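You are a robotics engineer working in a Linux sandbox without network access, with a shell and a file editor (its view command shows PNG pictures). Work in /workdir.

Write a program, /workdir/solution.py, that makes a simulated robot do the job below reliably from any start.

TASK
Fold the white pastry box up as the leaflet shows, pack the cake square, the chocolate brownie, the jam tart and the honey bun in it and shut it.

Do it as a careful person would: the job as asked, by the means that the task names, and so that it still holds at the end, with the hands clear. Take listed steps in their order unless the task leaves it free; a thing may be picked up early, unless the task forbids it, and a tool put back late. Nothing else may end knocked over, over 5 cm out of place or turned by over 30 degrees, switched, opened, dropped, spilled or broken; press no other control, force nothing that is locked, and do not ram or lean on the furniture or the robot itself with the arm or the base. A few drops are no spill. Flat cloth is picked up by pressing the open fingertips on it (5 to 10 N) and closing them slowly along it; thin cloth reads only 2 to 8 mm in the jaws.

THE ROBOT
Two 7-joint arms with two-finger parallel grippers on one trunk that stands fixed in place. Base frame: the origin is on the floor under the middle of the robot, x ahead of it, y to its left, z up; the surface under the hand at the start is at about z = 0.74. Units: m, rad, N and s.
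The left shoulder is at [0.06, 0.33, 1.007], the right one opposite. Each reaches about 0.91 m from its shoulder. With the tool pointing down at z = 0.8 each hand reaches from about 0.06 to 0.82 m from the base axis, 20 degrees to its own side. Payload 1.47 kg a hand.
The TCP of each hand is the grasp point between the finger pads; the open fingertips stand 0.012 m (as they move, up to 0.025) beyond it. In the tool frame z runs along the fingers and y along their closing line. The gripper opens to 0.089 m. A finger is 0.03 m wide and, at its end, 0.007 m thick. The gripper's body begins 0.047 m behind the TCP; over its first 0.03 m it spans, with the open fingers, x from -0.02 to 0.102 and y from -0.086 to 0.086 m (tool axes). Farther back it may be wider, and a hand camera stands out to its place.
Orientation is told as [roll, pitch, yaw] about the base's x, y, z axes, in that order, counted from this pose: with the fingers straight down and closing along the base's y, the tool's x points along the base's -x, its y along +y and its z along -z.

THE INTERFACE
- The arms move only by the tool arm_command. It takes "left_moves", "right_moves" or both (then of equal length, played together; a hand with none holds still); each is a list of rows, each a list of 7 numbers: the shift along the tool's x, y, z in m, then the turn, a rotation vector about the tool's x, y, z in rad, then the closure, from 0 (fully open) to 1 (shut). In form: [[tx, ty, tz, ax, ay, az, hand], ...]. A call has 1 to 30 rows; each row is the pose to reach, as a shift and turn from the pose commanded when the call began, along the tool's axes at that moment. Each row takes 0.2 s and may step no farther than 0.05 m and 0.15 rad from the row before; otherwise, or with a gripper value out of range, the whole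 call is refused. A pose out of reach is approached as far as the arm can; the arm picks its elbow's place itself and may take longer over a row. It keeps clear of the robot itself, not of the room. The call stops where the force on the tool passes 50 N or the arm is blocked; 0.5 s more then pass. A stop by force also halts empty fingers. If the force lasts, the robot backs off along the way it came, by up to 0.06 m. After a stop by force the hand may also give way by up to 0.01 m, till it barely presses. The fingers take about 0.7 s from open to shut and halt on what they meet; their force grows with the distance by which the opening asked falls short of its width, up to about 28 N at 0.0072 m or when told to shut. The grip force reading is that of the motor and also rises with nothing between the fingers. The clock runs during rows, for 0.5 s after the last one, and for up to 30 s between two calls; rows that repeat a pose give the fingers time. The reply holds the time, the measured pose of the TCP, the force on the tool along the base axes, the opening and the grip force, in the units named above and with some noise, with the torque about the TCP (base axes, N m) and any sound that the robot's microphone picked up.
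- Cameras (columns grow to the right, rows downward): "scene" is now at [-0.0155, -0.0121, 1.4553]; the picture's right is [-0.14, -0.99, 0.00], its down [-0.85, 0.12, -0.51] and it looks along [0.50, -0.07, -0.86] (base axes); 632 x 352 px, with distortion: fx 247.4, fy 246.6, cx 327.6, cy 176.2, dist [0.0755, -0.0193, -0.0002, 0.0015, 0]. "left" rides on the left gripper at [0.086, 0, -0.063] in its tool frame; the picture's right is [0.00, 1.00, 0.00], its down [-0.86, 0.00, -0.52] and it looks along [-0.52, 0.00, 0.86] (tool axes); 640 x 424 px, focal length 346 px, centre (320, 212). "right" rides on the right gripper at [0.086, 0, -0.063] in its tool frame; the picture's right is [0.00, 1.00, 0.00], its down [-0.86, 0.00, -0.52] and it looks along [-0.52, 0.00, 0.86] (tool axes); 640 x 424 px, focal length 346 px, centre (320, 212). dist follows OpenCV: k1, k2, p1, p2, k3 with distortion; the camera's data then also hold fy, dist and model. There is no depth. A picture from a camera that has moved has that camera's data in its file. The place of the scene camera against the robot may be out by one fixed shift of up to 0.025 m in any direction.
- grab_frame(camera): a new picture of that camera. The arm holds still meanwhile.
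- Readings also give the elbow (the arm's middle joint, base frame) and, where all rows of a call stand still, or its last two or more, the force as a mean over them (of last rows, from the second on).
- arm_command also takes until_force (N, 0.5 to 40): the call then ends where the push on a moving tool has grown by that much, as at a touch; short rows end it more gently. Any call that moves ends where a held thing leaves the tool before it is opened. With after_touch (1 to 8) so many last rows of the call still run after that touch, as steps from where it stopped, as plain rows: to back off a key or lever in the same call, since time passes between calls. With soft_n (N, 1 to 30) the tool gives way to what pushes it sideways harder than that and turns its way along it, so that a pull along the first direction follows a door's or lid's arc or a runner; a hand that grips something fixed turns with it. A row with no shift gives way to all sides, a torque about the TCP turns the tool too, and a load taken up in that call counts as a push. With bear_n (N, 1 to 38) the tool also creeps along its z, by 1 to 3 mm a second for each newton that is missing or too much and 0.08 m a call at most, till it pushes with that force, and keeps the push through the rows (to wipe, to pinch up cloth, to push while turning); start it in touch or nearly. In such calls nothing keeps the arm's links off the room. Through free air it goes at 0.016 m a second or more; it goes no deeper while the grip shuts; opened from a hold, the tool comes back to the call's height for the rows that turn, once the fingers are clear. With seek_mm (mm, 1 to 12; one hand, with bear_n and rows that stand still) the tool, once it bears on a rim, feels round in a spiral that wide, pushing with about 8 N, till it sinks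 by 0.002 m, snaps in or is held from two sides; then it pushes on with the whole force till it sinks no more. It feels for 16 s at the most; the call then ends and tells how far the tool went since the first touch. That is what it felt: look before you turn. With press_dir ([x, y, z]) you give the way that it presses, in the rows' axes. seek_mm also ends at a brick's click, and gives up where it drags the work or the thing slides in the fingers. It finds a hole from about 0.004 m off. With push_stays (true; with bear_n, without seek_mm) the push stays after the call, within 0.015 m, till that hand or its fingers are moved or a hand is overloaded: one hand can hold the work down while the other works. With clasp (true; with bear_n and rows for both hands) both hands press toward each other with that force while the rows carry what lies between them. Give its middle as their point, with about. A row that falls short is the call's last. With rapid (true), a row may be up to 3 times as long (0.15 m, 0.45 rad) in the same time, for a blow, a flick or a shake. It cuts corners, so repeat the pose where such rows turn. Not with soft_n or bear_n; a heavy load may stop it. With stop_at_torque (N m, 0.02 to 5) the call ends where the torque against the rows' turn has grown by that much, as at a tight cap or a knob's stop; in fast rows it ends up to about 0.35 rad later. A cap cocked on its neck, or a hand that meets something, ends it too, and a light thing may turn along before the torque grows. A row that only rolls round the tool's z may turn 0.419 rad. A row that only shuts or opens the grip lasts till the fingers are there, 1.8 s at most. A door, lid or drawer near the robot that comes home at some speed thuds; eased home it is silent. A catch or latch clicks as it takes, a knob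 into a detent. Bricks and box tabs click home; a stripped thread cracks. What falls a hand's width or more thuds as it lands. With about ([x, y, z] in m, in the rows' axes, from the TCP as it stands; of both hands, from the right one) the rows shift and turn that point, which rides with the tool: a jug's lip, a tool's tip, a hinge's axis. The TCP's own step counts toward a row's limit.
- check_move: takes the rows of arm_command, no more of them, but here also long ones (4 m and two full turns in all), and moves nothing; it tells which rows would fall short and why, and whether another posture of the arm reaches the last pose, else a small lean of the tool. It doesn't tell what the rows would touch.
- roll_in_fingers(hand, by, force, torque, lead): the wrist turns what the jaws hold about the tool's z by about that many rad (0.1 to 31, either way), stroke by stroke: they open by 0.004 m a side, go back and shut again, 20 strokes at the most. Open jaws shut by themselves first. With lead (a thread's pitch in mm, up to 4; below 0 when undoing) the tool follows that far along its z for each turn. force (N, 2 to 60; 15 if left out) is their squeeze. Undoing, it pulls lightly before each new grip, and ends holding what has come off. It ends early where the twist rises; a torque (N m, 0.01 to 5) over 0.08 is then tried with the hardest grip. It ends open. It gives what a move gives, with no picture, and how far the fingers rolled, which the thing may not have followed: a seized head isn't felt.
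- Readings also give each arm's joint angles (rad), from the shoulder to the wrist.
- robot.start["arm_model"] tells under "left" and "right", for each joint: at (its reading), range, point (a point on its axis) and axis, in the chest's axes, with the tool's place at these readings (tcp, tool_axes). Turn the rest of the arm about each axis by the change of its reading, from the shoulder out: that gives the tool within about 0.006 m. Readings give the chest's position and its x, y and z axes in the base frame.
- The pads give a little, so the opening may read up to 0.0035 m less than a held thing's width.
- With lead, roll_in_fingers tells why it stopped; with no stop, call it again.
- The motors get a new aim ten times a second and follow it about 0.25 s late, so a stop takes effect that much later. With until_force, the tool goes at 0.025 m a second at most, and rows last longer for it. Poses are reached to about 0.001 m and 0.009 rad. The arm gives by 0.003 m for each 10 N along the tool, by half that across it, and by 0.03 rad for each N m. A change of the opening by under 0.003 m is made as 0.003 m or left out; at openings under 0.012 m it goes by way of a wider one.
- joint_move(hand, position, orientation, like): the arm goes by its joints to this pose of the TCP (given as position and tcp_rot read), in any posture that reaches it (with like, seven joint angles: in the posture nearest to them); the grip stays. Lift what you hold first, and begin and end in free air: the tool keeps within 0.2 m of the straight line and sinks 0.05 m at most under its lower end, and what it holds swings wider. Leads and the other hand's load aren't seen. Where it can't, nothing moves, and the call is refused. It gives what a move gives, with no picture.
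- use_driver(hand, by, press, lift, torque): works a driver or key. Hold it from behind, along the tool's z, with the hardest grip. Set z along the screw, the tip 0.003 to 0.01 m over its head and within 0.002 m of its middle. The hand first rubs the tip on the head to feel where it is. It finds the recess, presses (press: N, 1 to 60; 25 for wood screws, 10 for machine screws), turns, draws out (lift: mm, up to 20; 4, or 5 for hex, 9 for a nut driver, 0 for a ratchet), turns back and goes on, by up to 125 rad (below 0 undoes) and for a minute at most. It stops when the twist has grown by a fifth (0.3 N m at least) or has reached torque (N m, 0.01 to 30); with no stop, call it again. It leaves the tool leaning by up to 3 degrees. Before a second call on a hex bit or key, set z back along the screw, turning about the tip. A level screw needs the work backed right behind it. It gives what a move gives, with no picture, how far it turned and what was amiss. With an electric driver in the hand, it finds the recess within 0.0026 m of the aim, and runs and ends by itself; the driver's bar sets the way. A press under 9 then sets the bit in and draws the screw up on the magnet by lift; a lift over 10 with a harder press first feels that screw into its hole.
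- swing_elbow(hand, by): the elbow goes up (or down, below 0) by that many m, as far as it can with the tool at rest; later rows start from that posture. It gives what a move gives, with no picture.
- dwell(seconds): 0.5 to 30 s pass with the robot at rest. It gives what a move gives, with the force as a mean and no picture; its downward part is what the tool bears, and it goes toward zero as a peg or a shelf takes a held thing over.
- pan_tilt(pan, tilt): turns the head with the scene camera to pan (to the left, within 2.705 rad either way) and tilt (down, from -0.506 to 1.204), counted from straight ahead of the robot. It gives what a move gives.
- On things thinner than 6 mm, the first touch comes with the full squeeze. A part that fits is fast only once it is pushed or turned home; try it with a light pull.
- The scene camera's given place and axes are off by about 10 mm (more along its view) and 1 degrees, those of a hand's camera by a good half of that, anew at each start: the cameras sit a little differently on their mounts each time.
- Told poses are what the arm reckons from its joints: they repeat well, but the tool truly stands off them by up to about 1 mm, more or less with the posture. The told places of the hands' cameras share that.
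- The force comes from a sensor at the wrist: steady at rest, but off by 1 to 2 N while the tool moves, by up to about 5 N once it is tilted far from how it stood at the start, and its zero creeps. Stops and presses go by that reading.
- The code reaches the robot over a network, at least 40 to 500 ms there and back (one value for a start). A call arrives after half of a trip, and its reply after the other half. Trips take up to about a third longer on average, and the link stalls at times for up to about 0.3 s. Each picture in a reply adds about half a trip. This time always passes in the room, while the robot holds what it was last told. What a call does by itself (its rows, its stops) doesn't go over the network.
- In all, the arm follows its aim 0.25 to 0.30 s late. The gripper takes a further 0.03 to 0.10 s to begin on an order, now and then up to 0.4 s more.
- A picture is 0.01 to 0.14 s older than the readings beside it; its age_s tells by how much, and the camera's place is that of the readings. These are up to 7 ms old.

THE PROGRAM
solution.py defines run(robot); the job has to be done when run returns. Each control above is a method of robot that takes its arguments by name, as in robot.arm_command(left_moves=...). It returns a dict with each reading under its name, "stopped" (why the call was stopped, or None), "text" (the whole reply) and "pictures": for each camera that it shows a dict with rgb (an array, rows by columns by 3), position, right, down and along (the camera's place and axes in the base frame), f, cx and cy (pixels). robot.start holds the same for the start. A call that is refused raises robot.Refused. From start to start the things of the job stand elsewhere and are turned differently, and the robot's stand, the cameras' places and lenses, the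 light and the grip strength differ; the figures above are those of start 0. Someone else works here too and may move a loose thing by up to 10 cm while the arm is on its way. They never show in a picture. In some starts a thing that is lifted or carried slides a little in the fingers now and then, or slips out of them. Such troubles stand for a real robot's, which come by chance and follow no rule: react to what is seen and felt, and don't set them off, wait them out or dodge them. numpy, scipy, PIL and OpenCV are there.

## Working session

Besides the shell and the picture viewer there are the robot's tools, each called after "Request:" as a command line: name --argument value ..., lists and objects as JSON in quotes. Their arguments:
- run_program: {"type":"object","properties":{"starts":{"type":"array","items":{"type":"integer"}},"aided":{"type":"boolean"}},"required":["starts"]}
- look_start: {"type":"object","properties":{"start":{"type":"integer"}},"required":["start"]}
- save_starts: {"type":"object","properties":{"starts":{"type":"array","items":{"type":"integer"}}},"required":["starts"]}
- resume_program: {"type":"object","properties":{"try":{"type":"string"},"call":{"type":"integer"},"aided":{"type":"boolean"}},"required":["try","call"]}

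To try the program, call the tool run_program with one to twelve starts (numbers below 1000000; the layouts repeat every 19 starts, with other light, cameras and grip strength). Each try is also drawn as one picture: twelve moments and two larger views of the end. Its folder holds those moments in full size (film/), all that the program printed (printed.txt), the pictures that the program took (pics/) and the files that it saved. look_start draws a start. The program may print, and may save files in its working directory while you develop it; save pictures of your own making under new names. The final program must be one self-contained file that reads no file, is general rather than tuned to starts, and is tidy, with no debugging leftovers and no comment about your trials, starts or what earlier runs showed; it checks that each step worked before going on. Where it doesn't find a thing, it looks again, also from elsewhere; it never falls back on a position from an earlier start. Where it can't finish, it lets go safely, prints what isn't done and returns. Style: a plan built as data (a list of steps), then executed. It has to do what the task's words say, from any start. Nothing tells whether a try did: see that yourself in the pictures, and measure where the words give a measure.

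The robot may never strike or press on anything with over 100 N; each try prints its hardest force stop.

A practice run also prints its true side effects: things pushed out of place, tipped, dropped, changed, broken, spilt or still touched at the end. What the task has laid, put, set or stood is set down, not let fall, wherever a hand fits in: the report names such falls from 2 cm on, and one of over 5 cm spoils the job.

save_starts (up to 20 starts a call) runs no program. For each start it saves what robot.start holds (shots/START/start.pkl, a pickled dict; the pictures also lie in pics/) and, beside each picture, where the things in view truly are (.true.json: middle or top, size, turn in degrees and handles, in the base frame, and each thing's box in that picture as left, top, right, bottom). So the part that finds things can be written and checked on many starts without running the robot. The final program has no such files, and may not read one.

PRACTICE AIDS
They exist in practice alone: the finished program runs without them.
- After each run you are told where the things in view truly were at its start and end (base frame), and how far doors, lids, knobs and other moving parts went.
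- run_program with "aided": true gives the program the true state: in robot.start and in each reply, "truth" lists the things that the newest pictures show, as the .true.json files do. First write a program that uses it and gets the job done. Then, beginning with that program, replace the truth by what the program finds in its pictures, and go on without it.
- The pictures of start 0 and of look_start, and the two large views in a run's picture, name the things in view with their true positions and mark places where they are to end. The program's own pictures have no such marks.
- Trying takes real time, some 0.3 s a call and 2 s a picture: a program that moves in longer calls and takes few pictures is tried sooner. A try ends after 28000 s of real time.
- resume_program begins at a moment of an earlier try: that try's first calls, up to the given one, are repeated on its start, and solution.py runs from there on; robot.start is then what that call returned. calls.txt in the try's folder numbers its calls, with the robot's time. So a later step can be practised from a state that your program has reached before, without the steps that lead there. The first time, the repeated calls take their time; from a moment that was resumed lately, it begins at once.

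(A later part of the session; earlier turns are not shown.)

Request:
run_program --starts '[100,101,102,103,104,105,106,107,108,109,110,111]'

```text
start 100: the program ran to its end; ended at 609 s after 323 calls; force stops 0; side effects: none; picture: runs/076_start100/film.png
truly, at the start (base frame, m): white pastry box middle [0.375, -0.214, 0.741], turned 179.0 degrees; cake square middle [0.36, 0.121, 0.752], turned 99.0 degrees; white pastry box inside top [0.375, -0.215, 0.743], turned 179.0 degrees; chocolate brownie middle [0.517, 0.07, 0.751], turned -48.0 degrees; jam tart middle [0.524, 0.187, 0.75], turned -27.0 degrees; honey bun middle [0.266, 0.071, 0.752], turned -99.0 degrees; folded yellow t-shirt middle [0.36, 0.351, 0.77], turned -89.0 degrees; white pastry box left front ear middle [0.483, -0.103, 0.741], turned to -0.0 degrees (shut 90.0, open 0.0); white pastry box left side middle [0.482, -0.216, 0.741], turned to 0.0 degrees (shut 90.0, open 0.0); white pastry box front wall middle [0.377, -0.102, 0.741], turned to -0.0 degrees (shut 90.0, open 0.0); white pastry box wall top middle [0.378, -0.074, 0.741], turned to -0.0 degrees (shut 90.0, open 0.0); folded pink t-shirt middle [0.366, 0.357, 0.75], turned -91.0 degrees; white pastry box inner wall middle [0.378, -0.047, 0.741], turned to 0.0 degrees (shut 90.0, open 0.0); box leaflet middle [0.656, -0.287, 0.873], turned -94.0 degrees; t-shirt leaflet middle [0.689, 0.25, 0.873], turned -90.0 degrees; white pastry box right front ear middle [0.271, -0.099, 0.741], turned to -0.0 degrees (shut 90.0, open 0.0)
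truly, at the end (base frame, m): white pastry box inside top [0.42, 0.003, 0.743], turned 180.0 degrees; white pastry box wall top middle [0.42, 0.089, 0.791], turned to 88.8 degrees (shut 90.0, open 0.0); white pastry box lid middle [0.42, -0.002, 0.79], turned to 93.0 degrees (shut 90.0, open 0.0); white pastry box lid flap middle [0.42, 0.08, 0.769], turned to 86.7 degrees (shut 90.0, open 0.0); white pastry box inner wall middle [0.42, 0.085, 0.766], turned to 90.4 degrees (shut 90.0, open 0.0); white pastry box front wall middle [0.42, 0.092, 0.766], turned to 89.4 degrees (shut 90.0, open 0.0); white pastry box left lid wing middle [0.497, 0.001, 0.771], turned to 90.9 degrees (shut 90.0, open 0.0); white pastry box right lid wing middle [0.343, 0.001, 0.771], turned to 91.3 degrees (shut 90.0, open 0.0); white pastry box left side middle [0.502, 0.005, 0.766], turned to 89.5 degrees (shut 90.0, open 0.0); white pastry box right side middle [0.338, 0.005, 0.766], turned to 89.3 degrees (shut 90.0, open 0.0); white pastry box back wall middle [0.419, -0.083, 0.766], turned to 87.5 degrees (shut 90.0, open 0.0); box leaflet middle [0.656, -0.287, 0.873], turned -94.0 degrees; t-shirt leaflet middle [0.689, 0.25, 0.873], turned -90.0 degrees; folded yellow t-shirt middle [0.36, 0.351, 0.77], turned -89.0 degrees; folded pink t-shirt middle [0.366, 0.357, 0.75], turned -91.0 degrees
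truly, parts that move: white pastry box left front ear turns from 90 (shut) to 0 (open) degrees: -0 at the start, -14.1 to 172 on the way, 89.6 at the end; white pastry box left side turns from 90 (shut) to 0 (open) degrees: 0 at the start, 0 to 141.3 on the way, 89.5 at the end; white pastry box front wall turns from 90 (shut) to 0 (open) degrees: -0 at the start, -0 to 91.8 on the way, 89.4 at the end; white pastry box wall top turns from 90 (shut) to 0 (open) degrees: -0 at the start, -0 to 98.5 on the way, 88.8 at the end; white pastry box inner wall turns from 90 (shut) to 0 (open) degrees: 0 at the start, 0 to 108.9 on the way, 90.4 at the end; white pastry box right front ear turns from 90 (shut) to 0 (open) degrees: -0 at the start, -2.7 to 172 on the way, 89.6 at the end; white pastry box lid turns from 90 (shut) to 0 (open) degrees: 0 at the start, -1.8 to 93 on the way, 93 at the end; white pastry box lid flap turns from 90 (shut) to 0 (open) degrees: 0 at the start, -0.2 to 124.7 on the way, 86.7 at the end

start 101: the program ran to its end; ended at 559 s after 279 calls; force stops 0; side effects: none; picture: runs/076_start101/film.png
truly, at the start (base frame, m): white pastry box middle [0.318, -0.004, 0.741], turned 175.0 degrees; cake square middle [0.493, 0.188, 0.752], turned -11.0 degrees; white pastry box inside top [0.318, -0.005, 0.743], turned 175.0 degrees; chocolate brownie middle [0.542, 0.287, 0.751], turned 87.0 degrees; jam tart middle [0.471, 0.282, 0.75], turned -1.0 degrees; honey bun middle [0.364, 0.293, 0.752], turned -9.0 degrees; white pastry box left side middle [0.424, -0.014, 0.741], turned to -0.0 degrees (shut 90.0, open 0.0); white pastry box left front ear middle [0.434, 0.098, 0.741], turned to -0.0 degrees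 (shut 90.0, open 0.0); box leaflet middle [0.599, -0.194, 0.873], turned -98.0 degrees; white pastry box left back ear middle [0.413, -0.124, 0.741], turned to 0.0 degrees (shut 90.0, open 0.0); t-shirt leaflet middle [0.689, 0.4, 0.873], turned -90.0 degrees; white pastry box front wall middle [0.328, 0.107, 0.741], turned to -0.0 degrees (shut 90.0, open 0.0); folded yellow t-shirt middle [0.36, 0.501, 0.77], turned -89.0 degrees; white pastry box wall top middle [0.331, 0.135, 0.741], turned to -0.0 degrees (shut 90.0, open 0.0); white pastry box inner wall middle [0.334, 0.162, 0.741], turned to 0.0 degrees (shut 90.0, open 0.0); folded pink t-shirt middle [0.366, 0.506, 0.75], turned -91.0 degrees
truly, at the end (base frame, m): white pastry box inside top [0.37, 0.003, 0.743], turned 180.0 degrees; white pastry box wall top middle [0.37, 0.088, 0.79], turned to 90.7 degrees (shut 90.0, open 0.0); white pastry box lid middle [0.37, -0.002, 0.789], turned to 93.3 degrees (shut 90.0, open 0.0); white pastry box lid flap middle [0.37, 0.08, 0.768], turned to 86.4 degrees (shut 90.0, open 0.0); white pastry box inner wall middle [0.37, 0.084, 0.766], turned to 88.5 degrees (shut 90.0, open 0.0); white pastry box front wall middle [0.37, 0.091, 0.766], turned to 89.4 degrees (shut 90.0, open 0.0); white pastry box right lid wing middle [0.293, 0.001, 0.77], turned to 91.1 degrees (shut 90.0, open 0.0); white pastry box left lid wing middle [0.446, 0.0, 0.77], turned to 91.3 degrees (shut 90.0, open 0.0); white pastry box right side middle [0.289, 0.005, 0.766], turned to 91.3 degrees (shut 90.0, open 0.0); white pastry box left side middle [0.451, 0.004, 0.766], turned to 90.5 degrees (shut 90.0, open 0.0); white pastry box back wall middle [0.37, -0.083, 0.766], turned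 to 87.5 degrees (shut 90.0, open 0.0); box leaflet middle [0.603, -0.193, 0.873], turned -97.0 degrees
truly, parts that move: white pastry box left side turns from 90 (shut) to 0 (open) degrees: -0 at the start, -0 to 140.7 on the way, 90.5 at the end; white pastry box left front ear turns from 90 (shut) to 0 (open) degrees: -0 at the start, -12.8 to 172 on the way, 89.6 at the end; white pastry box left back ear turns from 90 (shut) to 0 (open) degrees: 0 at the start, -12.8 to 172 on the way, 89.5 at the end; white pastry box front wall turns from 90 (shut) to 0 (open) degrees: -0 at the start, -0 to 93.9 on the way, 89.4 at the end; white pastry box wall top turns from 90 (shut) to 0 (open) degrees: -0 at the start, -0 to 98.4 on the way, 90.7 at the end; white pastry box inner wall turns from 90 (shut) to 0 (open) degrees: 0 at the start, 0 to 110.2 on the way, 88.5 at the end; white pastry box left lid wing turns from 90 (shut) to 0 (open) degrees: 0 at the start, 0 to 172 on the way, 91.3 at the end; white pastry box lid turns from 90 (shut) to 0 (open) degrees: 0 at the start, -3.5 to 93.3 on the way, 93.3 at the end

start 102: the program ran to its end; ended at 616 s after 285 calls; force stops 0; side effects: none; picture: runs/076_start102/film.png
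truly, at the start (base frame, m): white pastry box middle [0.52, -0.183, 0.741], turned 169.0 degrees; cake square middle [0.488, 0.128, 0.752], turned 4.0 degrees; white pastry box inside top [0.52, -0.185, 0.743], turned 169.0 degrees; chocolate brownie middle [0.372, 0.099, 0.751], turned -98.0 degrees; jam tart middle [0.594, 0.082, 0.75], turned 118.0 degrees; honey bun middle [0.348, -0.048, 0.752], turned 18.0 degrees; white pastry box right side middle [0.416, -0.163, 0.741], turned to 0.0 degrees (shut 90.0, open 0.0); white pastry box right back ear middle [0.395, -0.272, 0.741], turned to 0.0 degrees (shut 90.0, open 0.0); folded yellow t-shirt middle [0.46, 0.351, 0.77], turned -89.0 degrees; white pastry box back wall middle [0.499, -0.293, 0.741], turned to -0.0 degrees (shut 90.0, open 0.0); folded pink t-shirt middle [0.466, 0.357, 0.75], turned -91.0 degrees; white pastry box right front ear middle [0.438, -0.053, 0.741], turned to -0.0 degrees (shut 90.0, open 0.0); white pastry box right lid wing middle [0.383, -0.381, 0.741], turned to 0.0 degrees (shut 90.0, open 0.0); white pastry box front wall middle [0.542, -0.074, 0.741], turned to -0.0 degrees (shut 90.0, open 0.0); white pastry box lid middle [0.478, -0.397, 0.741], turned to 0.0 degrees (shut 90.0, open 0.0); white pastry box wall top middle [0.547, -0.047, 0.741], turned to -0.0 degrees (shut 90.0, open 0.0)
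truly, at the end (base frame, m): white pastry box inside top [0.42, 0.003, 0.743], turned 179.0 degrees; white pastry box wall top middle [0.421, 0.088, 0.791], turned to 88.6 degrees (shut 90.0, open 0.0); white pastry box lid middle [0.42, -0.002, 0.79], turned to 93.1 degrees (shut 90.0, open 0.0); white pastry box lid flap middle [0.421, 0.08, 0.769], turned to 86.5 degrees (shut 90.0, open 0.0); white pastry box inner wall middle [0.421, 0.084, 0.767], turned to 90.6 degrees (shut 90.0, open 0.0); white pastry box front wall middle [0.421, 0.092, 0.766], turned to 89.4 degrees (shut 90.0, open 0.0); white pastry box right lid wing middle [0.344, 0.002, 0.771], turned to 92.2 degrees (shut 90.0, open 0.0); white pastry box left lid wing middle [0.496, 0.0, 0.771], turned to 91.8 degrees (shut 90.0, open 0.0); white pastry box right side middle [0.339, 0.006, 0.766], turned to 91.3 degrees (shut 90.0, open 0.0); white pastry box left side middle [0.502, 0.004, 0.766], turned to 90.1 degrees (shut 90.0, open 0.0); white pastry box back wall middle [0.419, -0.083, 0.766], turned to 87.5 degrees (shut 90.0, open 0.0); folded yellow t-shirt middle [0.46, 0.351, 0.77], turned -89.0 degrees; folded pink t-shirt middle [0.466, 0.357, 0.75], turned -91.0 degrees; box leaflet middle [0.749, -0.304, 0.873], turned -95.0 degrees; t-shirt leaflet middle [0.789, 0.25, 0.873], turned -90.0 degrees
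truly, parts that move: white pastry box right side turns from 90 (shut) to 0 (open) degrees: 0 at the start, 0 to 137.3 on the way, 91.3 at the end; white pastry box right back ear turns from 90 (shut) to 0 (open) degrees: 0 at the start, -4.8 to 172 on the way, 89.6 at the end; white pastry box back wall turns from 90 (shut) to 0 (open) degrees: -0 at the start, -1.3 to 90.9 on the way, 87.5 at the end; white pastry box right front ear turns from 90 (shut) to 0 (open) degrees: -0 at the start, -3.7 to 172 on the way, 89.6 at the end; white pastry box right lid wing turns from 90 (shut) to 0 (open) degrees: 0 at the start, 0 to 172 on the way, 92.2 at the end; white pastry box front wall turns from 90 (shut) to 0 (open) degrees: -0 at the start, -0 to 92.7 on the way, 89.4 at the end; white pastry box lid turns from 90 (shut) to 0 (open) degrees: 0 at the start, -2 to 93.1 on the way, 93.1 at the end; white pastry box wall top turns from 90 (shut) to 0 (open) degrees: -0 at the start, -0 to 97.3 on the way, 88.6 at the end

start 103: the program ran to its end; ended at 526 s after 267 calls; force stops 0; side effects: none; picture: runs/076_start103/film.png
truly, at the start (base frame, m): white pastry box middle [0.368, -0.248, 0.741], turned 177.0 degrees; cake square middle [0.525, 0.1, 0.752], turned 12.0 degrees; white pastry box inside top [0.368, -0.249, 0.743], turned 177.0 degrees; chocolate brownie middle [0.486, 0.001, 0.751], turned -114.0 degrees; jam tart middle [0.541, 0.197, 0.75], turned -64.0 degrees; honey bun middle [0.401, 0.108, 0.752], turned 76.0 degrees; white pastry box left side middle [0.474, -0.254, 0.741], turned to 0.0 degrees (shut 90.0, open 0.0); box leaflet middle [0.716, -0.327, 0.873], turned -90.0 degrees; white pastry box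 left back ear middle [0.467, -0.365, 0.741], turned to 0.0 degrees (shut 90.0, open 0.0); white pastry box left front ear middle [0.481, -0.142, 0.741], turned to -0.0 degrees (shut 90.0, open 0.0); white pastry box back wall middle [0.361, -0.359, 0.741], turned to -0.0 degrees (shut 90.0, open 0.0); white pastry box front wall middle [0.375, -0.137, 0.741], turned to -0.0 degrees (shut 90.0, open 0.0); white pastry box wall top middle [0.376, -0.109, 0.741], turned to -0.0 degrees (shut 90.0, open 0.0); white pastry box left lid wing middle [0.451, -0.474, 0.741], turned to 0.0 degrees (shut 90.0, open 0.0); white pastry box inner wall middle [0.378, -0.081, 0.741], turned to 0.0 degrees (shut 90.0, open 0.0); white pastry box right side middle [0.262, -0.242, 0.741], turned to -0.0 degrees (shut 90.0, open 0.0)
truly, at the end (base frame, m): white pastry box inside top [0.42, 0.001, 0.743], turned 180.0 degrees; white pastry box wall top middle [0.42, 0.086, 0.791], turned to 90.3 degrees (shut 90.0, open 0.0); white pastry box lid middle [0.42, -0.004, 0.79], turned to 93.1 degrees (shut 90.0, open 0.0); white pastry box lid flap middle [0.42, 0.078, 0.769], turned to 86.5 degrees (shut 90.0, open 0.0); white pastry box inner wall middle [0.42, 0.082, 0.766], turned to 88.9 degrees (shut 90.0, open 0.0); white pastry box front wall middle [0.42, 0.09, 0.766], turned to 89.4 degrees (shut 90.0, open 0.0); white pastry box left lid wing middle [0.496, -0.002, 0.771], turned to 90.9 degrees (shut 90.0, open 0.0); white pastry box right lid wing middle [0.343, -0.001, 0.771], turned to 91.2 degrees (shut 90.0, open 0.0); white pastry box right side middle [0.339, 0.003, 0.766], turned to 91.3 degrees (shut 90.0, open 0.0); white pastry box left side middle [0.501, 0.002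, 0.766], turned to 90.3 degrees (shut 90.0, open 0.0); white pastry box back wall middle [0.419, -0.085, 0.766], turned to 87.5 degrees (shut 90.0, open 0.0); folded yellow t-shirt middle [0.41, 0.351, 0.77], turned -89.0 degrees; folded pink t-shirt middle [0.416, 0.357, 0.75], turned -91.0 degrees; t-shirt leaflet middle [0.739, 0.25, 0.873], turned -90.0 degrees; box leaflet middle [0.716, -0.327, 0.873], turned -90.0 degrees
truly, parts that move: white pastry box left side turns from 90 (shut) to 0 (open) degrees: 0 at the start, 0 to 139.4 on the way, 90.3 at the end; white pastry box left back ear turns from 90 (shut) to 0 (open) degrees: 0 at the start, -10.1 to 172 on the way, 89.5 at the end; white pastry box left front ear turns from 90 (shut) to 0 (open) degrees: -0 at the start, -10.1 to 172 on the way, 89.6 at the end; white pastry box back wall turns from 90 (shut) to 0 (open) degrees: -0 at the start, -0.2 to 90.9 on the way, 87.5 at the end; white pastry box front wall turns from 90 (shut) to 0 (open) degrees: -0 at the start, -0 to 93.7 on the way, 89.4 at the end; white pastry box wall top turns from 90 (shut) to 0 (open) degrees: -0 at the start, -0 to 98.6 on the way, 90.3 at the end; white pastry box left lid wing turns from 90 (shut) to 0 (open) degrees: 0 at the start, 0 to 172 on the way, 90.9 at the end; white pastry box inner wall turns from 90 (shut) to 0 (open) degrees: 0 at the start, 0 to 109.6 on the way, 88.9 at the end

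start 104: the program ran to its end; ended at 571 s after 289 calls; force stops 0; side effects: none; picture: runs/076_start104/film.png
truly, at the start (base frame, m): white pastry box middle [0.443, -0.153, 0.741], turned 154.0 degrees; cake square middle [0.426, 0.114, 0.752], turned 160.0 degrees; white pastry box inside top [0.442, -0.154, 0.743], turned 154.0 degrees; chocolate brownie middle [0.449, 0.207, 0.751], turned 43.0 degrees; jam tart middle [0.313, 0.032, 0.75], turned 109.0 degrees; honey bun middle [0.332, 0.239, 0.752], turned 159.0 degrees; box leaflet middle [0.7, -0.208, 0.873], turned -93.0 degrees; white pastry box left side middle [0.538, -0.199, 0.741], turned to 0.0 degrees (shut 90.0, open 0.0); white pastry box left back ear middle [0.491, -0.299, 0.741], turned to 0.0 degrees (shut 90.0, open 0.0); folded yellow t-shirt middle [0.41, 0.401, 0.77], turned -89.0 degrees; white pastry box left front ear middle [0.587, -0.097, 0.741], turned to -0.0 degrees (shut 90.0, open 0.0); folded pink t-shirt middle [0.416, 0.407, 0.75], turned -91.0 degrees; white pastry box back wall middle [0.395, -0.253, 0.741], turned to -0.0 degrees (shut 90.0, open 0.0); white pastry box left lid wing middle [0.434, -0.393, 0.741], turned to 0.0 degrees (shut 90.0, open 0.0); white pastry box front wall middle [0.49, -0.052, 0.741], turned to 0.0 degrees (shut 90.0, open 0.0); t-shirt leaflet middle [0.739, 0.3, 0.873], turned -90.0 degrees
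truly, at the end (base frame, m): white pastry box inside top [0.42, 0.003, 0.743], turned 180.0 degrees; white pastry box wall top middle [0.421, 0.088, 0.791], turned to 89.3 degrees (shut 90.0, open 0.0); white pastry box lid middle [0.42, -0.003, 0.79], turned to 93.2 degrees (shut 90.0, open 0.0); white pastry box lid flap middle [0.421, 0.08, 0.769], turned to 86.5 degrees (shut 90.0, open 0.0); white pastry box inner wall middle [0.421, 0.084, 0.766], turned to 89.9 degrees (shut 90.0, open 0.0); white pastry box front wall middle [0.421, 0.091, 0.766], turned to 89.4 degrees (shut 90.0, open 0.0); white pastry box right lid wing middle [0.344, 0.001, 0.77], turned to 91.1 degrees (shut 90.0, open 0.0); white pastry box left lid wing middle [0.497, 0.0, 0.77], turned to 91.0 degrees (shut 90.0, open 0.0); white pastry box right side middle [0.339, 0.005, 0.766], turned to 91.0 degrees (shut 90.0, open 0.0); white pastry box left side middle [0.502, 0.004, 0.766], turned to 90.0 degrees (shut 90.0, open 0.0); white pastry box back wall middle [0.42, -0.083, 0.766], turned to 87.5 degrees (shut 90.0, open 0.0); box leaflet middle [0.7, -0.208, 0.873], turned -93.0 degrees; folded yellow t-shirt middle [0.41, 0.401, 0.77], turned -89.0 degrees; folded pink t-shirt middle [0.416, 0.407, 0.75], turned -91.0 degrees; t-shirt leaflet middle [0.739, 0.3, 0.873], turned -90.0 degrees
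truly, parts that move: white pastry box left side turns from 90 (shut) to 0 (open) degrees: 0 at the start, 0 to 140.2 on the way, 90 at the end; white pastry box left back ear turns from 90 (shut) to 0 (open) degrees: 0 at the start, -11.7 to 172 on the way, 89.4 at the end; white pastry box left front ear turns from 90 (shut) to 0 (open) degrees: -0 at the start, -11.7 to 172 on the way, 89.6 at the end; white pastry box back wall turns from 90 (shut) to 0 (open) degrees: -0 at the start, -0.1 to 91.3 on the way, 87.5 at the end; white pastry box left lid wing turns from 90 (shut) to 0 (open) degrees: 0 at the start, 0 to 172 on the way, 91 at the end; white pastry box front wall turns from 90 (shut) to 0 (open) degrees: 0 at the start, 0 to 92.7 on the way, 89.4 at the end; white pastry box right front ear turns from 90 (shut) to 0 (open) degrees: -0 at the start, -3.6 to 172 on the way, 89.6 at the end; white pastry box wall top turns from 90 (shut) to 0 (open) degrees: -0 at the start, -0 to 98.3 on the way, 89.3 at the end

start 105: the program ran to its end; ended at 538 s after 282 calls; force stops 0; side effects: none; picture: runs/076_start105/film.png
truly, at the start (base frame, m): white pastry box middle [0.362, -0.235, 0.741], turned 162.0 degrees; cake square middle [0.329, 0.038, 0.752], turned 21.0 degrees; white pastry box inside top [0.362, -0.237, 0.743], turned 162.0 degrees; chocolate brownie middle [0.521, 0.03, 0.751], turned 54.0 degrees; jam tart middle [0.416, 0.196, 0.75], turned 36.0 degrees; honey bun middle [0.244, 0.023, 0.752], turned 168.0 degrees; box leaflet middle [0.656, -0.318, 0.873], turned -91.0 degrees; white pastry box left side middle [0.463, -0.267, 0.741], turned to 0.0 degrees (shut 90.0, open 0.0); white pastry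 box left back ear middle [0.43, -0.373, 0.741], turned to 0.0 degrees (shut 90.0, open 0.0); white pastry box left front ear middle [0.497, -0.16, 0.741], turned to -0.0 degrees (shut 90.0, open 0.0); white pastry box inner wall middle [0.413, -0.076, 0.741], turned to 0.0 degrees (shut 90.0, open 0.0); t-shirt leaflet middle [0.689, 0.25, 0.873], turned -90.0 degrees; white pastry box left lid wing middle [0.387, -0.474, 0.741], turned to 0.0 degrees (shut 90.0, open 0.0); white pastry box wall top middle [0.404, -0.102, 0.741], turned to -0.0 degrees (shut 90.0, open 0.0); white pastry box back wall middle [0.329, -0.341, 0.741], turned to -0.0 degrees (shut 90.0, open 0.0); folded yellow t-shirt middle [0.36, 0.351, 0.77], turned -89.0 degrees
truly, at the end (base frame, m): white pastry box inside top [0.42, 0.003, 0.743], turned -180.0 degrees; white pastry box wall top middle [0.42, 0.089, 0.791], turned to 88.9 degrees (shut 90.0, open 0.0); white pastry box lid middle [0.42, -0.002, 0.789], turned to 93.3 degrees (shut 90.0, open 0.0); white pastry box inner wall middle [0.42, 0.085, 0.766], turned to 90.3 degrees (shut 90.0, open 0.0); white pastry box front wall middle [0.42, 0.092, 0.766], turned to 89.4 degrees (shut 90.0, open 0.0); white pastry box left lid wing middle [0.497, 0.001, 0.77], turned to 91.3 degrees (shut 90.0, open 0.0); white pastry box right lid wing middle [0.344, 0.001, 0.77], turned to 91.4 degrees (shut 90.0, open 0.0); white pastry box left side middle [0.502, 0.005, 0.766], turned to 89.9 degrees (shut 90.0, open 0.0); white pastry box right side middle [0.339, 0.005, 0.766], turned to 91.1 degrees (shut 90.0, open 0.0); white pastry box back wall middle [0.42, -0.083, 0.766], turned to 87.5 degrees (shut 90.0, open 0.0); box leaflet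 middle [0.656, -0.318, 0.873], turned -91.0 degrees; t-shirt leaflet middle [0.689, 0.25, 0.873], turned -90.0 degrees; folded yellow t-shirt middle [0.36, 0.351, 0.77], turned -89.0 degrees; folded pink t-shirt middle [0.366, 0.356, 0.75], turned -91.0 degrees
truly, parts that move: white pastry box left side turns from 90 (shut) to 0 (open) degrees: 0 at the start, 0 to 141.3 on the way, 89.9 at the end; white pastry box left back ear turns from 90 (shut) to 0 (open) degrees: 0 at the start, -13.9 to 172 on the way, 89.4 at the end; white pastry box left front ear turns from 90 (shut) to 0 (open) degrees: -0 at the start, -13.9 to 172 on the way, 89.6 at the end; white pastry box inner wall turns from 90 (shut) to 0 (open) degrees: 0 at the start, 0 to 110.3 on the way, 90.3 at the end; white pastry box left lid wing turns from 90 (shut) to 0 (open) degrees: 0 at the start, 0 to 172 on the way, 91.3 at the end; white pastry box wall top turns from 90 (shut) to 0 (open) degrees: -0 at the start, -0 to 98.4 on the way, 88.9 at the end; white pastry box back wall turns from 90 (shut) to 0 (open) degrees: -0 at the start, -0 to 91.3 on the way, 87.5 at the end; white pastry box right front ear turns from 90 (shut) to 0 (open) degrees: -0 at the start, -3.8 to 172 on the way, 89.6 at the end

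start 106: the program ran to its end; ended at 546 s after 272 calls; force stops 0; side effects: none; picture: runs/076_start106/film.png
truly, at the start (base frame, m): white pastry box middle [0.396, -0.165, 0.741], turned -164.0 degrees; cake square middle [0.323, 0.124, 0.752], turned -53.0 degrees; white pastry box inside top [0.396, -0.166, 0.743], turned -164.0 degrees; chocolate brownie middle [0.42, 0.122, 0.751], turned 170.0 degrees; jam tart middle [0.402, 0.259, 0.75], turned 97.0 degrees; honey bun middle [0.523, 0.231, 0.752], turned -24.0 degrees; white pastry box left side middle [0.498, -0.136, 0.741], turned to 0.0 degrees (shut 90.0, open 0.0); white pastry box left back ear middle [0.528, -0.242, 0.741], turned to 0.0 degrees (shut 90.0, open 0.0); box leaflet middle [0.691, -0.099, 0.873], turned -88.0 degrees; white pastry box left front ear middle [0.467, -0.028, 0.741], turned to -0.0 degrees (shut 90.0, open 0.0); white pastry box back wall middle [0.426, -0.272, 0.741], turned to -0.0 degrees (shut 90.0, open 0.0); white pastry box front wall middle [0.365, -0.057, 0.741], turned to -0.0 degrees (shut 90.0, open 0.0); white pastry box wall top middle [0.358, -0.031, 0.741], turned to -0.0 degrees (shut 90.0, open 0.0); white pastry box right side middle [0.294, -0.193, 0.741], turned to 0.0 degrees (shut 90.0, open 0.0); white pastry box inner wall middle [0.35, -0.004, 0.741], turned to 0.0 degrees (shut 90.0, open 0.0); folded yellow t-shirt middle [0.41, 0.451, 0.77], turned -89.0 degrees
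truly, at the end (base frame, m): white pastry box inside top [0.419, 0.001, 0.743], turned 179.0 degrees; white pastry box lid middle [0.419, -0.005, 0.79], turned to 93.1 degrees (shut 90.0, open 0.0); white pastry box wall top middle [0.42, 0.086, 0.791], turned to 89.1 degrees (shut 90.0, open 0.0); white pastry box lid flap middle [0.42, 0.078, 0.769], turned to 86.6 degrees (shut 90.0, open 0.0); white pastry box inner wall middle [0.42, 0.082, 0.766], turned to 90.1 degrees (shut 90.0, open 0.0); white pastry box front wall middle [0.42, 0.089, 0.766], turned to 89.4 degrees (shut 90.0, open 0.0); white pastry box right lid wing middle [0.343, -0.001, 0.771], turned to 91.1 degrees (shut 90.0, open 0.0); white pastry box left lid wing middle [0.496, -0.003, 0.771], turned to 90.9 degrees (shut 90.0, open 0.0); white pastry box right side middle [0.338, 0.003, 0.766], turned to 90.4 degrees (shut 90.0, open 0.0); white pastry box left side middle [0.501, 0.001, 0.766], turned to 90.1 degrees (shut 90.0, open 0.0); white pastry box back wall middle [0.419, -0.085, 0.766], turned to 87.5 degrees (shut 90.0, open 0.0); box leaflet middle [0.691, -0.099, 0.873], turned -88.0 degrees
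truly, parts that move: white pastry box left side turns from 90 (shut) to 0 (open) degrees: 0 at the start, 0 to 139.3 on the way, 90.1 at the end; white pastry box left back ear turns from 90 (shut) to 0 (open) degrees: 0 at the start, -9.7 to 172 on the way, 89.6 at the end; white pastry box left front ear turns from 90 (shut) to 0 (open) degrees: -0 at the start, -9.7 to 172 on the way, 89.6 at the end; white pastry box back wall turns from 90 (shut) to 0 (open) degrees: -0 at the start, -0 to 90.9 on the way, 87.5 at the end; white pastry box front wall turns from 90 (shut) to 0 (open) degrees: -0 at the start, -0 to 93.9 on the way, 89.4 at the end; white pastry box wall top turns from 90 (shut) to 0 (open) degrees: -0 at the start, -0 to 98.3 on the way, 89.1 at the end; white pastry box right side turns from 90 (shut) to 0 (open) degrees: 0 at the start, 0 to 136.7 on the way, 90.4 at the end; white pastry box inner wall turns from 90 (shut) to 0 (open) degrees: 0 at the start, 0 to 110.2 on the way, 90.1 at the end

start 107: the program ran to its end; ended at 536 s after 280 calls; force stops 0; side effects: none; picture: runs/076_start107/film.png
truly, at the start (base frame, m): white pastry box middle [0.462, -0.034, 0.741], turned 163.0 degrees; cake square middle [0.329, 0.224, 0.752], turned -114.0 degrees; white pastry box inside top [0.462, -0.036, 0.743], turned 163.0 degrees; chocolate brownie middle [0.415, 0.213, 0.751], turned 86.0 degrees; jam tart middle [0.379, 0.335, 0.75], turned 45.0 degrees; honey bun middle [0.562, 0.239, 0.752], turned 19.0 degrees; white pastry box left side middle [0.564, -0.066, 0.741], turned to 0.0 degrees (shut 90.0, open 0.0); white pastry box back wall middle [0.429, -0.14, 0.741], turned to -0.0 degrees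 (shut 90.0, open 0.0); white pastry box left back ear middle [0.53, -0.172, 0.741], turned to 0.0 degrees (shut 90.0, open 0.0); box leaflet middle [0.718, -0.089, 0.873], turned -92.0 degrees; white pastry box front wall middle [0.495, 0.072, 0.741], turned to -0.0 degrees (shut 90.0, open 0.0); white pastry box left front ear middle [0.597, 0.041, 0.741], turned to -0.0 degrees (shut 90.0, open 0.0); white pastry box right side middle [0.361, -0.003, 0.741], turned to 0.0 degrees (shut 90.0, open 0.0); white pastry box wall top middle [0.504, 0.099, 0.741], turned to -0.0 degrees (shut 90.0, open 0.0); white pastry box right back ear middle [0.328, -0.108, 0.741], turned to 0.0 degrees (shut 90.0, open 0.0); white pastry box inner wall middle [0.512, 0.125, 0.741], turned to 0.0 degrees (shut 90.0, open 0.0)
truly, at the end (base frame, m): white pastry box inside top [0.421, 0.003, 0.743], turned -180.0 degrees; white pastry box lid middle [0.421, -0.002, 0.79], turned to 93.2 degrees (shut 90.0, open 0.0); white pastry box wall top middle [0.42, 0.088, 0.791], turned to 89.9 degrees (shut 90.0, open 0.0); white pastry box lid flap middle [0.42, 0.08, 0.769], turned to 86.5 degrees (shut 90.0, open 0.0); white pastry box inner wall middle [0.42, 0.084, 0.766], turned to 89.3 degrees (shut 90.0, open 0.0); white pastry box front wall middle [0.42, 0.092, 0.766], turned to 89.4 degrees (shut 90.0, open 0.0); white pastry box left lid wing middle [0.498, 0.001, 0.771], turned to 90.0 degrees (shut 90.0, open 0.0); white pastry box right lid wing middle [0.344, 0.0, 0.77], turned to 90.6 degrees (shut 90.0, open 0.0); white pastry box left side middle [0.502, 0.005, 0.766], turned to 90.0 degrees (shut 90.0, open 0.0); white pastry box right side middle [0.34, 0.004, 0.766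], turned to 91.1 degrees (shut 90.0, open 0.0); white pastry box back wall middle [0.421, -0.083, 0.766], turned to 87.4 degrees (shut 90.0, open 0.0); box leaflet middle [0.718, -0.089, 0.873], turned -92.0 degrees
truly, parts that move: white pastry box left side turns from 90 (shut) to 0 (open) degrees: 0 at the start, 0 to 139.9 on the way, 90 at the end; white pastry box back wall turns from 90 (shut) to 0 (open) degrees: -0 at the start, -0 to 91.3 on the way, 87.4 at the end; white pastry box left back ear turns from 90 (shut) to 0 (open) degrees: 0 at the start, -10.9 to 172 on the way, 89.4 at the end; white pastry box front wall turns from 90 (shut) to 0 (open) degrees: -0 at the start, -0 to 94.4 on the way, 89.4 at the end; white pastry box left front ear turns from 90 (shut) to 0 (open) degrees: -0 at the start, -11 to 172 on the way, 89.6 at the end; white pastry box right side turns from 90 (shut) to 0 (open) degrees: 0 at the start, 0 to 137.1 on the way, 91.1 at the end; white pastry box wall top turns from 90 (shut) to 0 (open) degrees: -0 at the start, -0 to 98.3 on the way, 89.9 at the end; white pastry box right back ear turns from 90 (shut) to 0 (open) degrees: 0 at the start, -4.7 to 172 on the way, 89.5 at the end

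start 108: the program ran to its end; ended at 601 s after 274 calls; force stops 0; side effects: none; picture: runs/076_start108/film.png
truly, at the start (base frame, m): white pastry box middle [0.417, -0.251, 0.741], turned -178.0 degrees; cake square middle [0.499, 0.161, 0.752], turned -12.0 degrees; white pastry box inside top [0.417, -0.253, 0.743], turned -178.0 degrees; chocolate brownie middle [0.464, 0.018, 0.751], turned -94.0 degrees; jam tart middle [0.304, 0.17, 0.75], turned -27.0 degrees; honey bun middle [0.336, 0.024, 0.752], turned -60.0 degrees; white pastry box left side middle [0.523, -0.248, 0.741], turned to 0.0 degrees (shut 90.0, open 0.0); white pastry box front wall middle [0.413, -0.14, 0.741], turned to -0.0 degrees (shut 90.0, open 0.0); white pastry box left front ear middle [0.519, -0.135, 0.741], turned to -0.0 degrees (shut 90.0, open 0.0); white pastry box wall top middle [0.412, -0.112, 0.741], turned to -0.0 degrees (shut 90.0, open 0.0); box leaflet middle [0.669, -0.305, 0.873], turned -92.0 degrees; white pastry box inner wall middle [0.411, -0.085, 0.741], turned to 0.0 degrees (shut 90.0, open 0.0); white pastry box back wall middle [0.42, -0.363, 0.741], turned to -0.0 degrees (shut 90.0, open 0.0); white pastry box right side middle [0.31, -0.255, 0.741], turned to 0.0 degrees (shut 90.0, open 0.0); white pastry box left back ear middle [0.526, -0.358, 0.741], turned to 0.0 degrees (shut 90.0, open 0.0); white pastry box right front ear middle [0.307, -0.143, 0.741], turned to -0.0 degrees (shut 90.0, open 0.0)
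truly, at the end (base frame, m): white pastry box inside top [0.42, 0.003, 0.743], turned 180.0 degrees; white pastry box wall top middle [0.42, 0.088, 0.791], turned to 90.5 degrees (shut 90.0, open 0.0); white pastry box lid middle [0.42, -0.002, 0.79], turned to 93.1 degrees (shut 90.0, open 0.0); white pastry box lid flap middle [0.42, 0.08, 0.769], turned to 86.6 degrees (shut 90.0, open 0.0); white pastry box inner wall middle [0.42, 0.084, 0.766], turned to 88.7 degrees (shut 90.0, open 0.0); white pastry box front wall middle [0.42, 0.091, 0.766], turned to 89.4 degrees (shut 90.0, open 0.0); white pastry box left lid wing middle [0.497, 0.0, 0.771], turned to 91.8 degrees (shut 90.0, open 0.0); white pastry box right lid wing middle [0.344, 0.001, 0.771], turned to 91.8 degrees (shut 90.0, open 0.0); white pastry box left side middle [0.502, 0.004, 0.766], turned to 89.9 degrees (shut 90.0, open 0.0); white pastry box right side middle [0.339, 0.005, 0.766], turned to 91.1 degrees (shut 90.0, open 0.0); white pastry box back wall middle [0.42, -0.083, 0.766], turned to 87.5 degrees (shut 90.0, open 0.0); t-shirt leaflet middle [0.689, 0.25, 0.873], turned -90.0 degrees; box leaflet middle [0.669, -0.305, 0.873], turned -92.0 degrees; folded yellow t-shirt middle [0.36, 0.351, 0.77], turned -89.0 degrees; folded pink t-shirt middle [0.366, 0.357, 0.75], turned -91.0 degrees
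truly, parts that move: white pastry box left side turns from 90 (shut) to 0 (open) degrees: 0 at the start, 0 to 141.9 on the way, 89.9 at the end; white pastry box front wall turns from 90 (shut) to 0 (open) degrees: -0 at the start, -0 to 93.1 on the way, 89.4 at the end; white pastry box left front ear turns from 90 (shut) to 0 (open) degrees: -0 at the start, -15.8 to 172 on the way, 89.6 at the end; white pastry box wall top turns from 90 (shut) to 0 (open) degrees: -0 at the start, -0 to 98.4 on the way, 90.5 at the end; white pastry box inner wall turns from 90 (shut) to 0 (open) degrees: 0 at the start, 0 to 109.1 on the way, 88.7 at the end; white pastry box back wall turns from 90 (shut) to 0 (open) degrees: -0 at the start, -0 to 91.4 on the way, 87.5 at the end; white pastry box right side turns from 90 (shut) to 0 (open) degrees: 0 at the start, 0 to 137.2 on the way, 91.1 at the end; white pastry box left back ear turns from 90 (shut) to 0 (open) degrees: 0 at the start, -15.7 to 172 on the way, 89.4 at the end

start 109: the program ran to its end; ended at 655 s after 286 calls; force stops 1, the hardest at 54 N; side effects: none; picture: runs/076_start109/film.png
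truly, at the start (base frame, m): white pastry box middle [0.403, -0.146, 0.741], turned 165.0 degrees; cake square middle [0.357, 0.108, 0.752], turned 103.0 degrees; white pastry box inside top [0.402, -0.148, 0.743], turned 165.0 degrees; chocolate brownie middle [0.491, 0.095, 0.751], turned 15.0 degrees; jam tart middle [0.515, 0.294, 0.75], turned 136.0 degrees; honey bun middle [0.312, 0.217, 0.752], turned -139.0 degrees; box leaflet middle [0.697, -0.157, 0.873], turned -86.0 degrees; white pastry box left front ear middle [0.534, -0.064, 0.741], turned to -0.0 degrees (shut 90.0, open 0.0); white pastry box left side middle [0.505, -0.173, 0.741], turned to 0.0 degrees (shut 90.0, open 0.0); white pastry box front wall middle [0.431, -0.039, 0.741], turned to -0.0 degrees (shut 90.0, open 0.0); white pastry box wall top middle [0.438, -0.012, 0.741], turned to -0.0 degrees (shut 90.0, open 0.0); white pastry box inner wall middle [0.445, 0.015, 0.741], turned to 0.0 degrees (shut 90.0, open 0.0); white pastry box left back ear middle [0.477, -0.28, 0.741], turned to 0.0 degrees (shut 90.0, open 0.0); white pastry box right front ear middle [0.328, -0.011, 0.741], turned to -0.0 degrees (shut 90.0, open 0.0); white pastry box back wall middle [0.375, -0.254, 0.741], turned to -0.0 degrees (shut 90.0, open 0.0); white pastry box right side middle [0.3, -0.12, 0.741], turned to 0.0 degrees (shut 90.0, open 0.0)
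truly, at the end (base frame, m): white pastry box inside top [0.423, 0.005, 0.743], turned -179.0 degrees; white pastry box wall top middle [0.422, 0.09, 0.791], turned to 90.5 degrees (shut 90.0, open 0.0); white pastry box lid middle [0.424, 0.0, 0.789], turned to 93.3 degrees (shut 90.0, open 0.0); white pastry box lid flap middle [0.422, 0.082, 0.768], turned to 86.4 degrees (shut 90.0, open 0.0); white pastry box inner wall middle [0.422, 0.086, 0.766], turned to 88.7 degrees (shut 90.0, open 0.0); white pastry box front wall middle [0.422, 0.094, 0.766], turned to 89.4 degrees (shut 90.0, open 0.0); white pastry box left lid wing middle [0.5, 0.004, 0.77], turned to 92.2 degrees (shut 90.0, open 0.0); white pastry box right lid wing middle [0.347, 0.001, 0.77], turned to 92.3 degrees (shut 90.0, open 0.0); white pastry box left side middle [0.505, 0.008, 0.766], turned to 90.1 degrees (shut 90.0, open 0.0); white pastry box right side middle [0.342, 0.005, 0.766], turned to 90.4 degrees (shut 90.0, open 0.0); white pastry box back wall middle [0.425, -0.081, 0.766], turned to 87.5 degrees (shut 90.0, open 0.0); box leaflet middle [0.697, -0.157, 0.873], turned -86.0 degrees
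truly, parts that move: white pastry box left front ear turns from 90 (shut) to 0 (open) degrees: -0 at the start, -13.6 to 172 on the way, 89.6 at the end; white pastry box left side turns from 90 (shut) to 0 (open) degrees: 0 at the start, 0 to 141.1 on the way, 90.1 at the end; white pastry box front wall turns from 90 (shut) to 0 (open) degrees: -0 at the start, -0 to 94.1 on the way, 89.4 at the end; white pastry box wall top turns from 90 (shut) to 0 (open) degrees: -0 at the start, -0 to 98.6 on the way, 90.5 at the end; white pastry box inner wall turns from 90 (shut) to 0 (open) degrees: 0 at the start, 0 to 110.4 on the way, 88.7 at the end; white pastry box left back ear turns from 90 (shut) to 0 (open) degrees: 0 at the start, -13.6 to 172 on the way, 89.4 at the end; white pastry box right front ear turns from 90 (shut) to 0 (open) degrees: -0 at the start, -3.8 to 172 on the way, 89.6 at the end; white pastry box back wall turns from 90 (shut) to 0 (open) degrees: -0 at the start, -0 to 91 on the way, 87.5 at the end

start 110: the program ran to its end; ended at 571 s after 268 calls; force stops 0; side effects: bake brownie broken; picture: runs/076_start110/film.png
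truly, at the start (base frame, m): white pastry box middle [0.503, -0.2, 0.741], turned 171.0 degrees; cake square middle [0.406, 0.163, 0.752], turned -89.0 degrees; white pastry box inside top [0.502, -0.202, 0.743], turned 171.0 degrees; chocolate brownie middle [0.362, 0.029, 0.751], turned -60.0 degrees; jam tart middle [0.579, 0.178, 0.75], turned -169.0 degrees; honey bun middle [0.487, 0.113, 0.752], turned 32.0 degrees; folded yellow t-shirt middle [0.46, 0.351, 0.77], turned -89.0 degrees; folded pink t-shirt middle [0.466, 0.357, 0.75], turned -91.0 degrees; white pastry box right front ear middle [0.416, -0.072, 0.741], turned to -0.0 degrees (shut 90.0, open 0.0); white pastry box right side middle [0.398, -0.183, 0.741], turned to 0.0 degrees (shut 90.0, open 0.0); white pastry box front wall middle [0.521, -0.09, 0.741], turned to -0.0 degrees (shut 90.0, open 0.0); white pastry box wall top middle [0.525, -0.063, 0.741], turned to -0.0 degrees (shut 90.0, open 0.0); white pastry box inner wall middle [0.53, -0.036, 0.741], turned to 0.0 degrees (shut 90.0, open 0.0); white pastry box right back ear middle [0.38, -0.292, 0.741], turned to 0.0 degrees (shut 90.0, open 0.0); white pastry box back wall middle [0.484, -0.31, 0.741], turned to -0.0 degrees (shut 90.0, open 0.0); t-shirt leaflet middle [0.789, 0.25, 0.873], turned -90.0 degrees
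truly, at the end (base frame, m): white pastry box inside top [0.421, 0.004, 0.743], turned -179.0 degrees; white pastry box lid middle [0.422, -0.002, 0.79], turned to 93.1 degrees (shut 90.0, open 0.0); white pastry box wall top middle [0.42, 0.089, 0.791], turned to 90.5 degrees (shut 90.0, open 0.0); white pastry box lid flap middle [0.421, 0.081, 0.769], turned to 86.6 degrees (shut 90.0, open 0.0); white pastry box inner wall middle [0.42, 0.085, 0.766], turned to 88.6 degrees (shut 90.0, open 0.0); white pastry box front wall middle [0.42, 0.092, 0.766], turned to 89.4 degrees (shut 90.0, open 0.0); white pastry box left lid wing middle [0.498, 0.002, 0.771], turned to 91.5 degrees (shut 90.0, open 0.0); white pastry box right lid wing middle [0.345, 0.0, 0.771], turned to 91.7 degrees (shut 90.0, open 0.0); white pastry box left side middle [0.503, 0.006, 0.766], turned to 90.0 degrees (shut 90.0, open 0.0); white pastry box right side middle [0.34, 0.004, 0.766], turned to 91.2 degrees (shut 90.0, open 0.0); white pastry box back wall middle [0.423, -0.082, 0.766], turned to 87.5 degrees (shut 90.0, open 0.0); folded yellow t-shirt middle [0.46, 0.351, 0.77], turned -89.0 degrees; folded pink t-shirt middle [0.466, 0.357, 0.75], turned -91.0 degrees; box leaflet middle [0.762, -0.315, 0.873], turned -90.0 degrees; t-shirt leaflet middle [0.789, 0.25, 0.873], turned -90.0 degrees
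truly, parts that move: white pastry box right front ear turns from 90 (shut) to 0 (open) degrees: -0 at the start, -3.2 to 172 on the way, 89.6 at the end; white pastry box right side turns from 90 (shut) to 0 (open) degrees: 0 at the start, 0 to 137 on the way, 91.2 at the end; white pastry box front wall turns from 90 (shut) to 0 (open) degrees: -0 at the start, -0 to 92.6 on the way, 89.4 at the end; white pastry box wall top turns from 90 (shut) to 0 (open) degrees: -0 at the start, -0 to 98.5 on the way, 90.5 at the end; white pastry box inner wall turns from 90 (shut) to 0 (open) degrees: 0 at the start, 0 to 110.1 on the way, 88.6 at the end; white pastry box right back ear turns from 90 (shut) to 0 (open) degrees: 0 at the start, -4.9 to 172 on the way, 89.5 at the end; white pastry box back wall turns from 90 (shut) to 0 (open) degrees: -0 at the start, -0 to 91.2 on the way, 87.5 at the end; white pastry box lid turns from 90 (shut) to 0 (open) degrees: 0 at the start, -2.7 to 93.1 on the way, 93.1 at the end

start 111: the program ran to its end; ended at 536 s after 265 calls; force stops 0; side effects: none; picture: runs/076_start111/film.png
truly, at the start (base frame, m): white pastry box middle [0.382, -0.308, 0.741], turned -179.0 degrees; cake square middle [0.516, -0.019, 0.752], turned -152.0 degrees; white pastry box inside top [0.382, -0.309, 0.743], turned -179.0 degrees; chocolate brownie middle [0.312, 0.067, 0.751], turned 11.0 degrees; jam tart middle [0.401, -0.049, 0.75], turned 17.0 degrees; honey bun middle [0.344, 0.178, 0.752], turned 13.0 degrees; t-shirt leaflet middle [0.689, 0.25, 0.873], turned -90.0 degrees; white pastry box front wall middle [0.379, -0.196, 0.741], turned to -0.0 degrees (shut 90.0, open 0.0); white pastry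 box inner wall middle [0.378, -0.141, 0.741], turned to 0.0 degrees (shut 90.0, open 0.0); white pastry box wall top middle [0.378, -0.168, 0.741], turned to -0.0 degrees (shut 90.0, open 0.0); folded yellow t-shirt middle [0.36, 0.351, 0.77], turned -89.0 degrees; white pastry box left front ear middle [0.485, -0.193, 0.741], turned to -0.0 degrees (shut 90.0, open 0.0); white pastry box left side middle [0.488, -0.305, 0.741], turned to 0.0 degrees (shut 90.0, open 0.0); folded pink t-shirt middle [0.366, 0.357, 0.75], turned -91.0 degrees; white pastry box right front ear middle [0.273, -0.198, 0.741], turned to -0.0 degrees (shut 90.0, open 0.0); box leaflet middle [0.636, -0.354, 0.873], turned -87.0 degrees
truly, at the end (base frame, m): white pastry box inside top [0.371, 0.006, 0.743], turned -180.0 degrees; white pastry box wall top middle [0.37, 0.091, 0.791], turned to 89.8 degrees (shut 90.0, open 0.0); white pastry box lid middle [0.371, 0.0, 0.79], turned to 93.2 degrees (shut 90.0, open 0.0); white pastry box lid flap middle [0.37, 0.083, 0.769], turned to 86.5 degrees (shut 90.0, open 0.0); white pastry box inner wall middle [0.37, 0.087, 0.766], turned to 89.3 degrees (shut 90.0, open 0.0); white pastry box front wall middle [0.37, 0.094, 0.766], turned to 89.4 degrees (shut 90.0, open 0.0); white pastry box right lid wing middle [0.294, 0.003, 0.77], turned to 91.3 degrees (shut 90.0, open 0.0); white pastry box left lid wing middle [0.448, 0.004, 0.77], turned to 90.7 degrees (shut 90.0, open 0.0); white pastry box right side middle [0.29, 0.007, 0.766], turned to 91.2 degrees (shut 90.0, open 0.0); white pastry box left side middle [0.452, 0.008, 0.766], turned to 90.0 degrees (shut 90.0, open 0.0); white pastry box back wall middle [0.371, -0.08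, 0.766], turned to 87.5 degrees (shut 90.0, open 0.0); folded yellow t-shirt middle [0.36, 0.351, 0.77], turned -89.0 degrees; folded pink t-shirt middle [0.366, 0.357, 0.75], turned -91.0 degrees; box leaflet middle [0.636, -0.354, 0.873], turned -87.0 degrees; t-shirt leaflet middle [0.689, 0.25, 0.873], turned -90.0 degrees
truly, parts that move: white pastry box front wall turns from 90 (shut) to 0 (open) degrees: -0 at the start, -0 to 91.9 on the way, 89.4 at the end; white pastry box inner wall turns from 90 (shut) to 0 (open) degrees: 0 at the start, 0 to 110.3 on the way, 89.3 at the end; white pastry box wall top turns from 90 (shut) to 0 (open) degrees: -0 at the start, -0 to 98.3 on the way, 89.8 at the end; white pastry box left front ear turns from 90 (shut) to 0 (open) degrees: -0 at the start, -13.6 to 172 on the way, 89.6 at the end; white pastry box left side turns from 90 (shut) to 0 (open) degrees: 0 at the start, 0 to 141.1 on the way, 90 at the end; white pastry box right front ear turns from 90 (shut) to 0 (open) degrees: -0 at the start, -3.4 to 172 on the way, 89.6 at the end; white pastry box lid turns from 90 (shut) to 0 (open) degrees: 0 at the start, -3.8 to 93.2 on the way, 93.2 at the end; white pastry box right lid wing turns from 90 (shut) to 0 (open) degrees: 0 at the start, 0 to 172 on the way, 91.3 at the end
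```

```bash
cd /workdir; for d in runs/076_*; do echo $d $(wc -c < $d/printed.txt); done; ls runs/076_start110; ls runs/076_start110/pics | wc -l; sed -n 1,12p runs/076_start110/calls.txt | cut -c1-260
```

```text
runs/076_start100 0
runs/076_start101 0
runs/076_start102 0
runs/076_start103 0
runs/076_start104 0
runs/076_start105 0
runs/076_start106 0
runs/076_start107 0
runs/076_start108 0
runs/076_start109 0
runs/076_start110 0
runs/076_start111 0
calls.txt
film
film.png
pics
printed.txt
solution.py
128
1 0.2 s grab_frame
2 8.0 s arm_command
3 9.4 s arm_command
4 9.7 s grab_frame
5 10.0 s grab_frame
6 13.1 s arm_command
7 13.3 s grab_frame
8 13.7 s grab_frame
9 16.9 s arm_command
10 17.1 s grab_frame
11 17.4 s grab_frame
12 21.5 s arm_command
```

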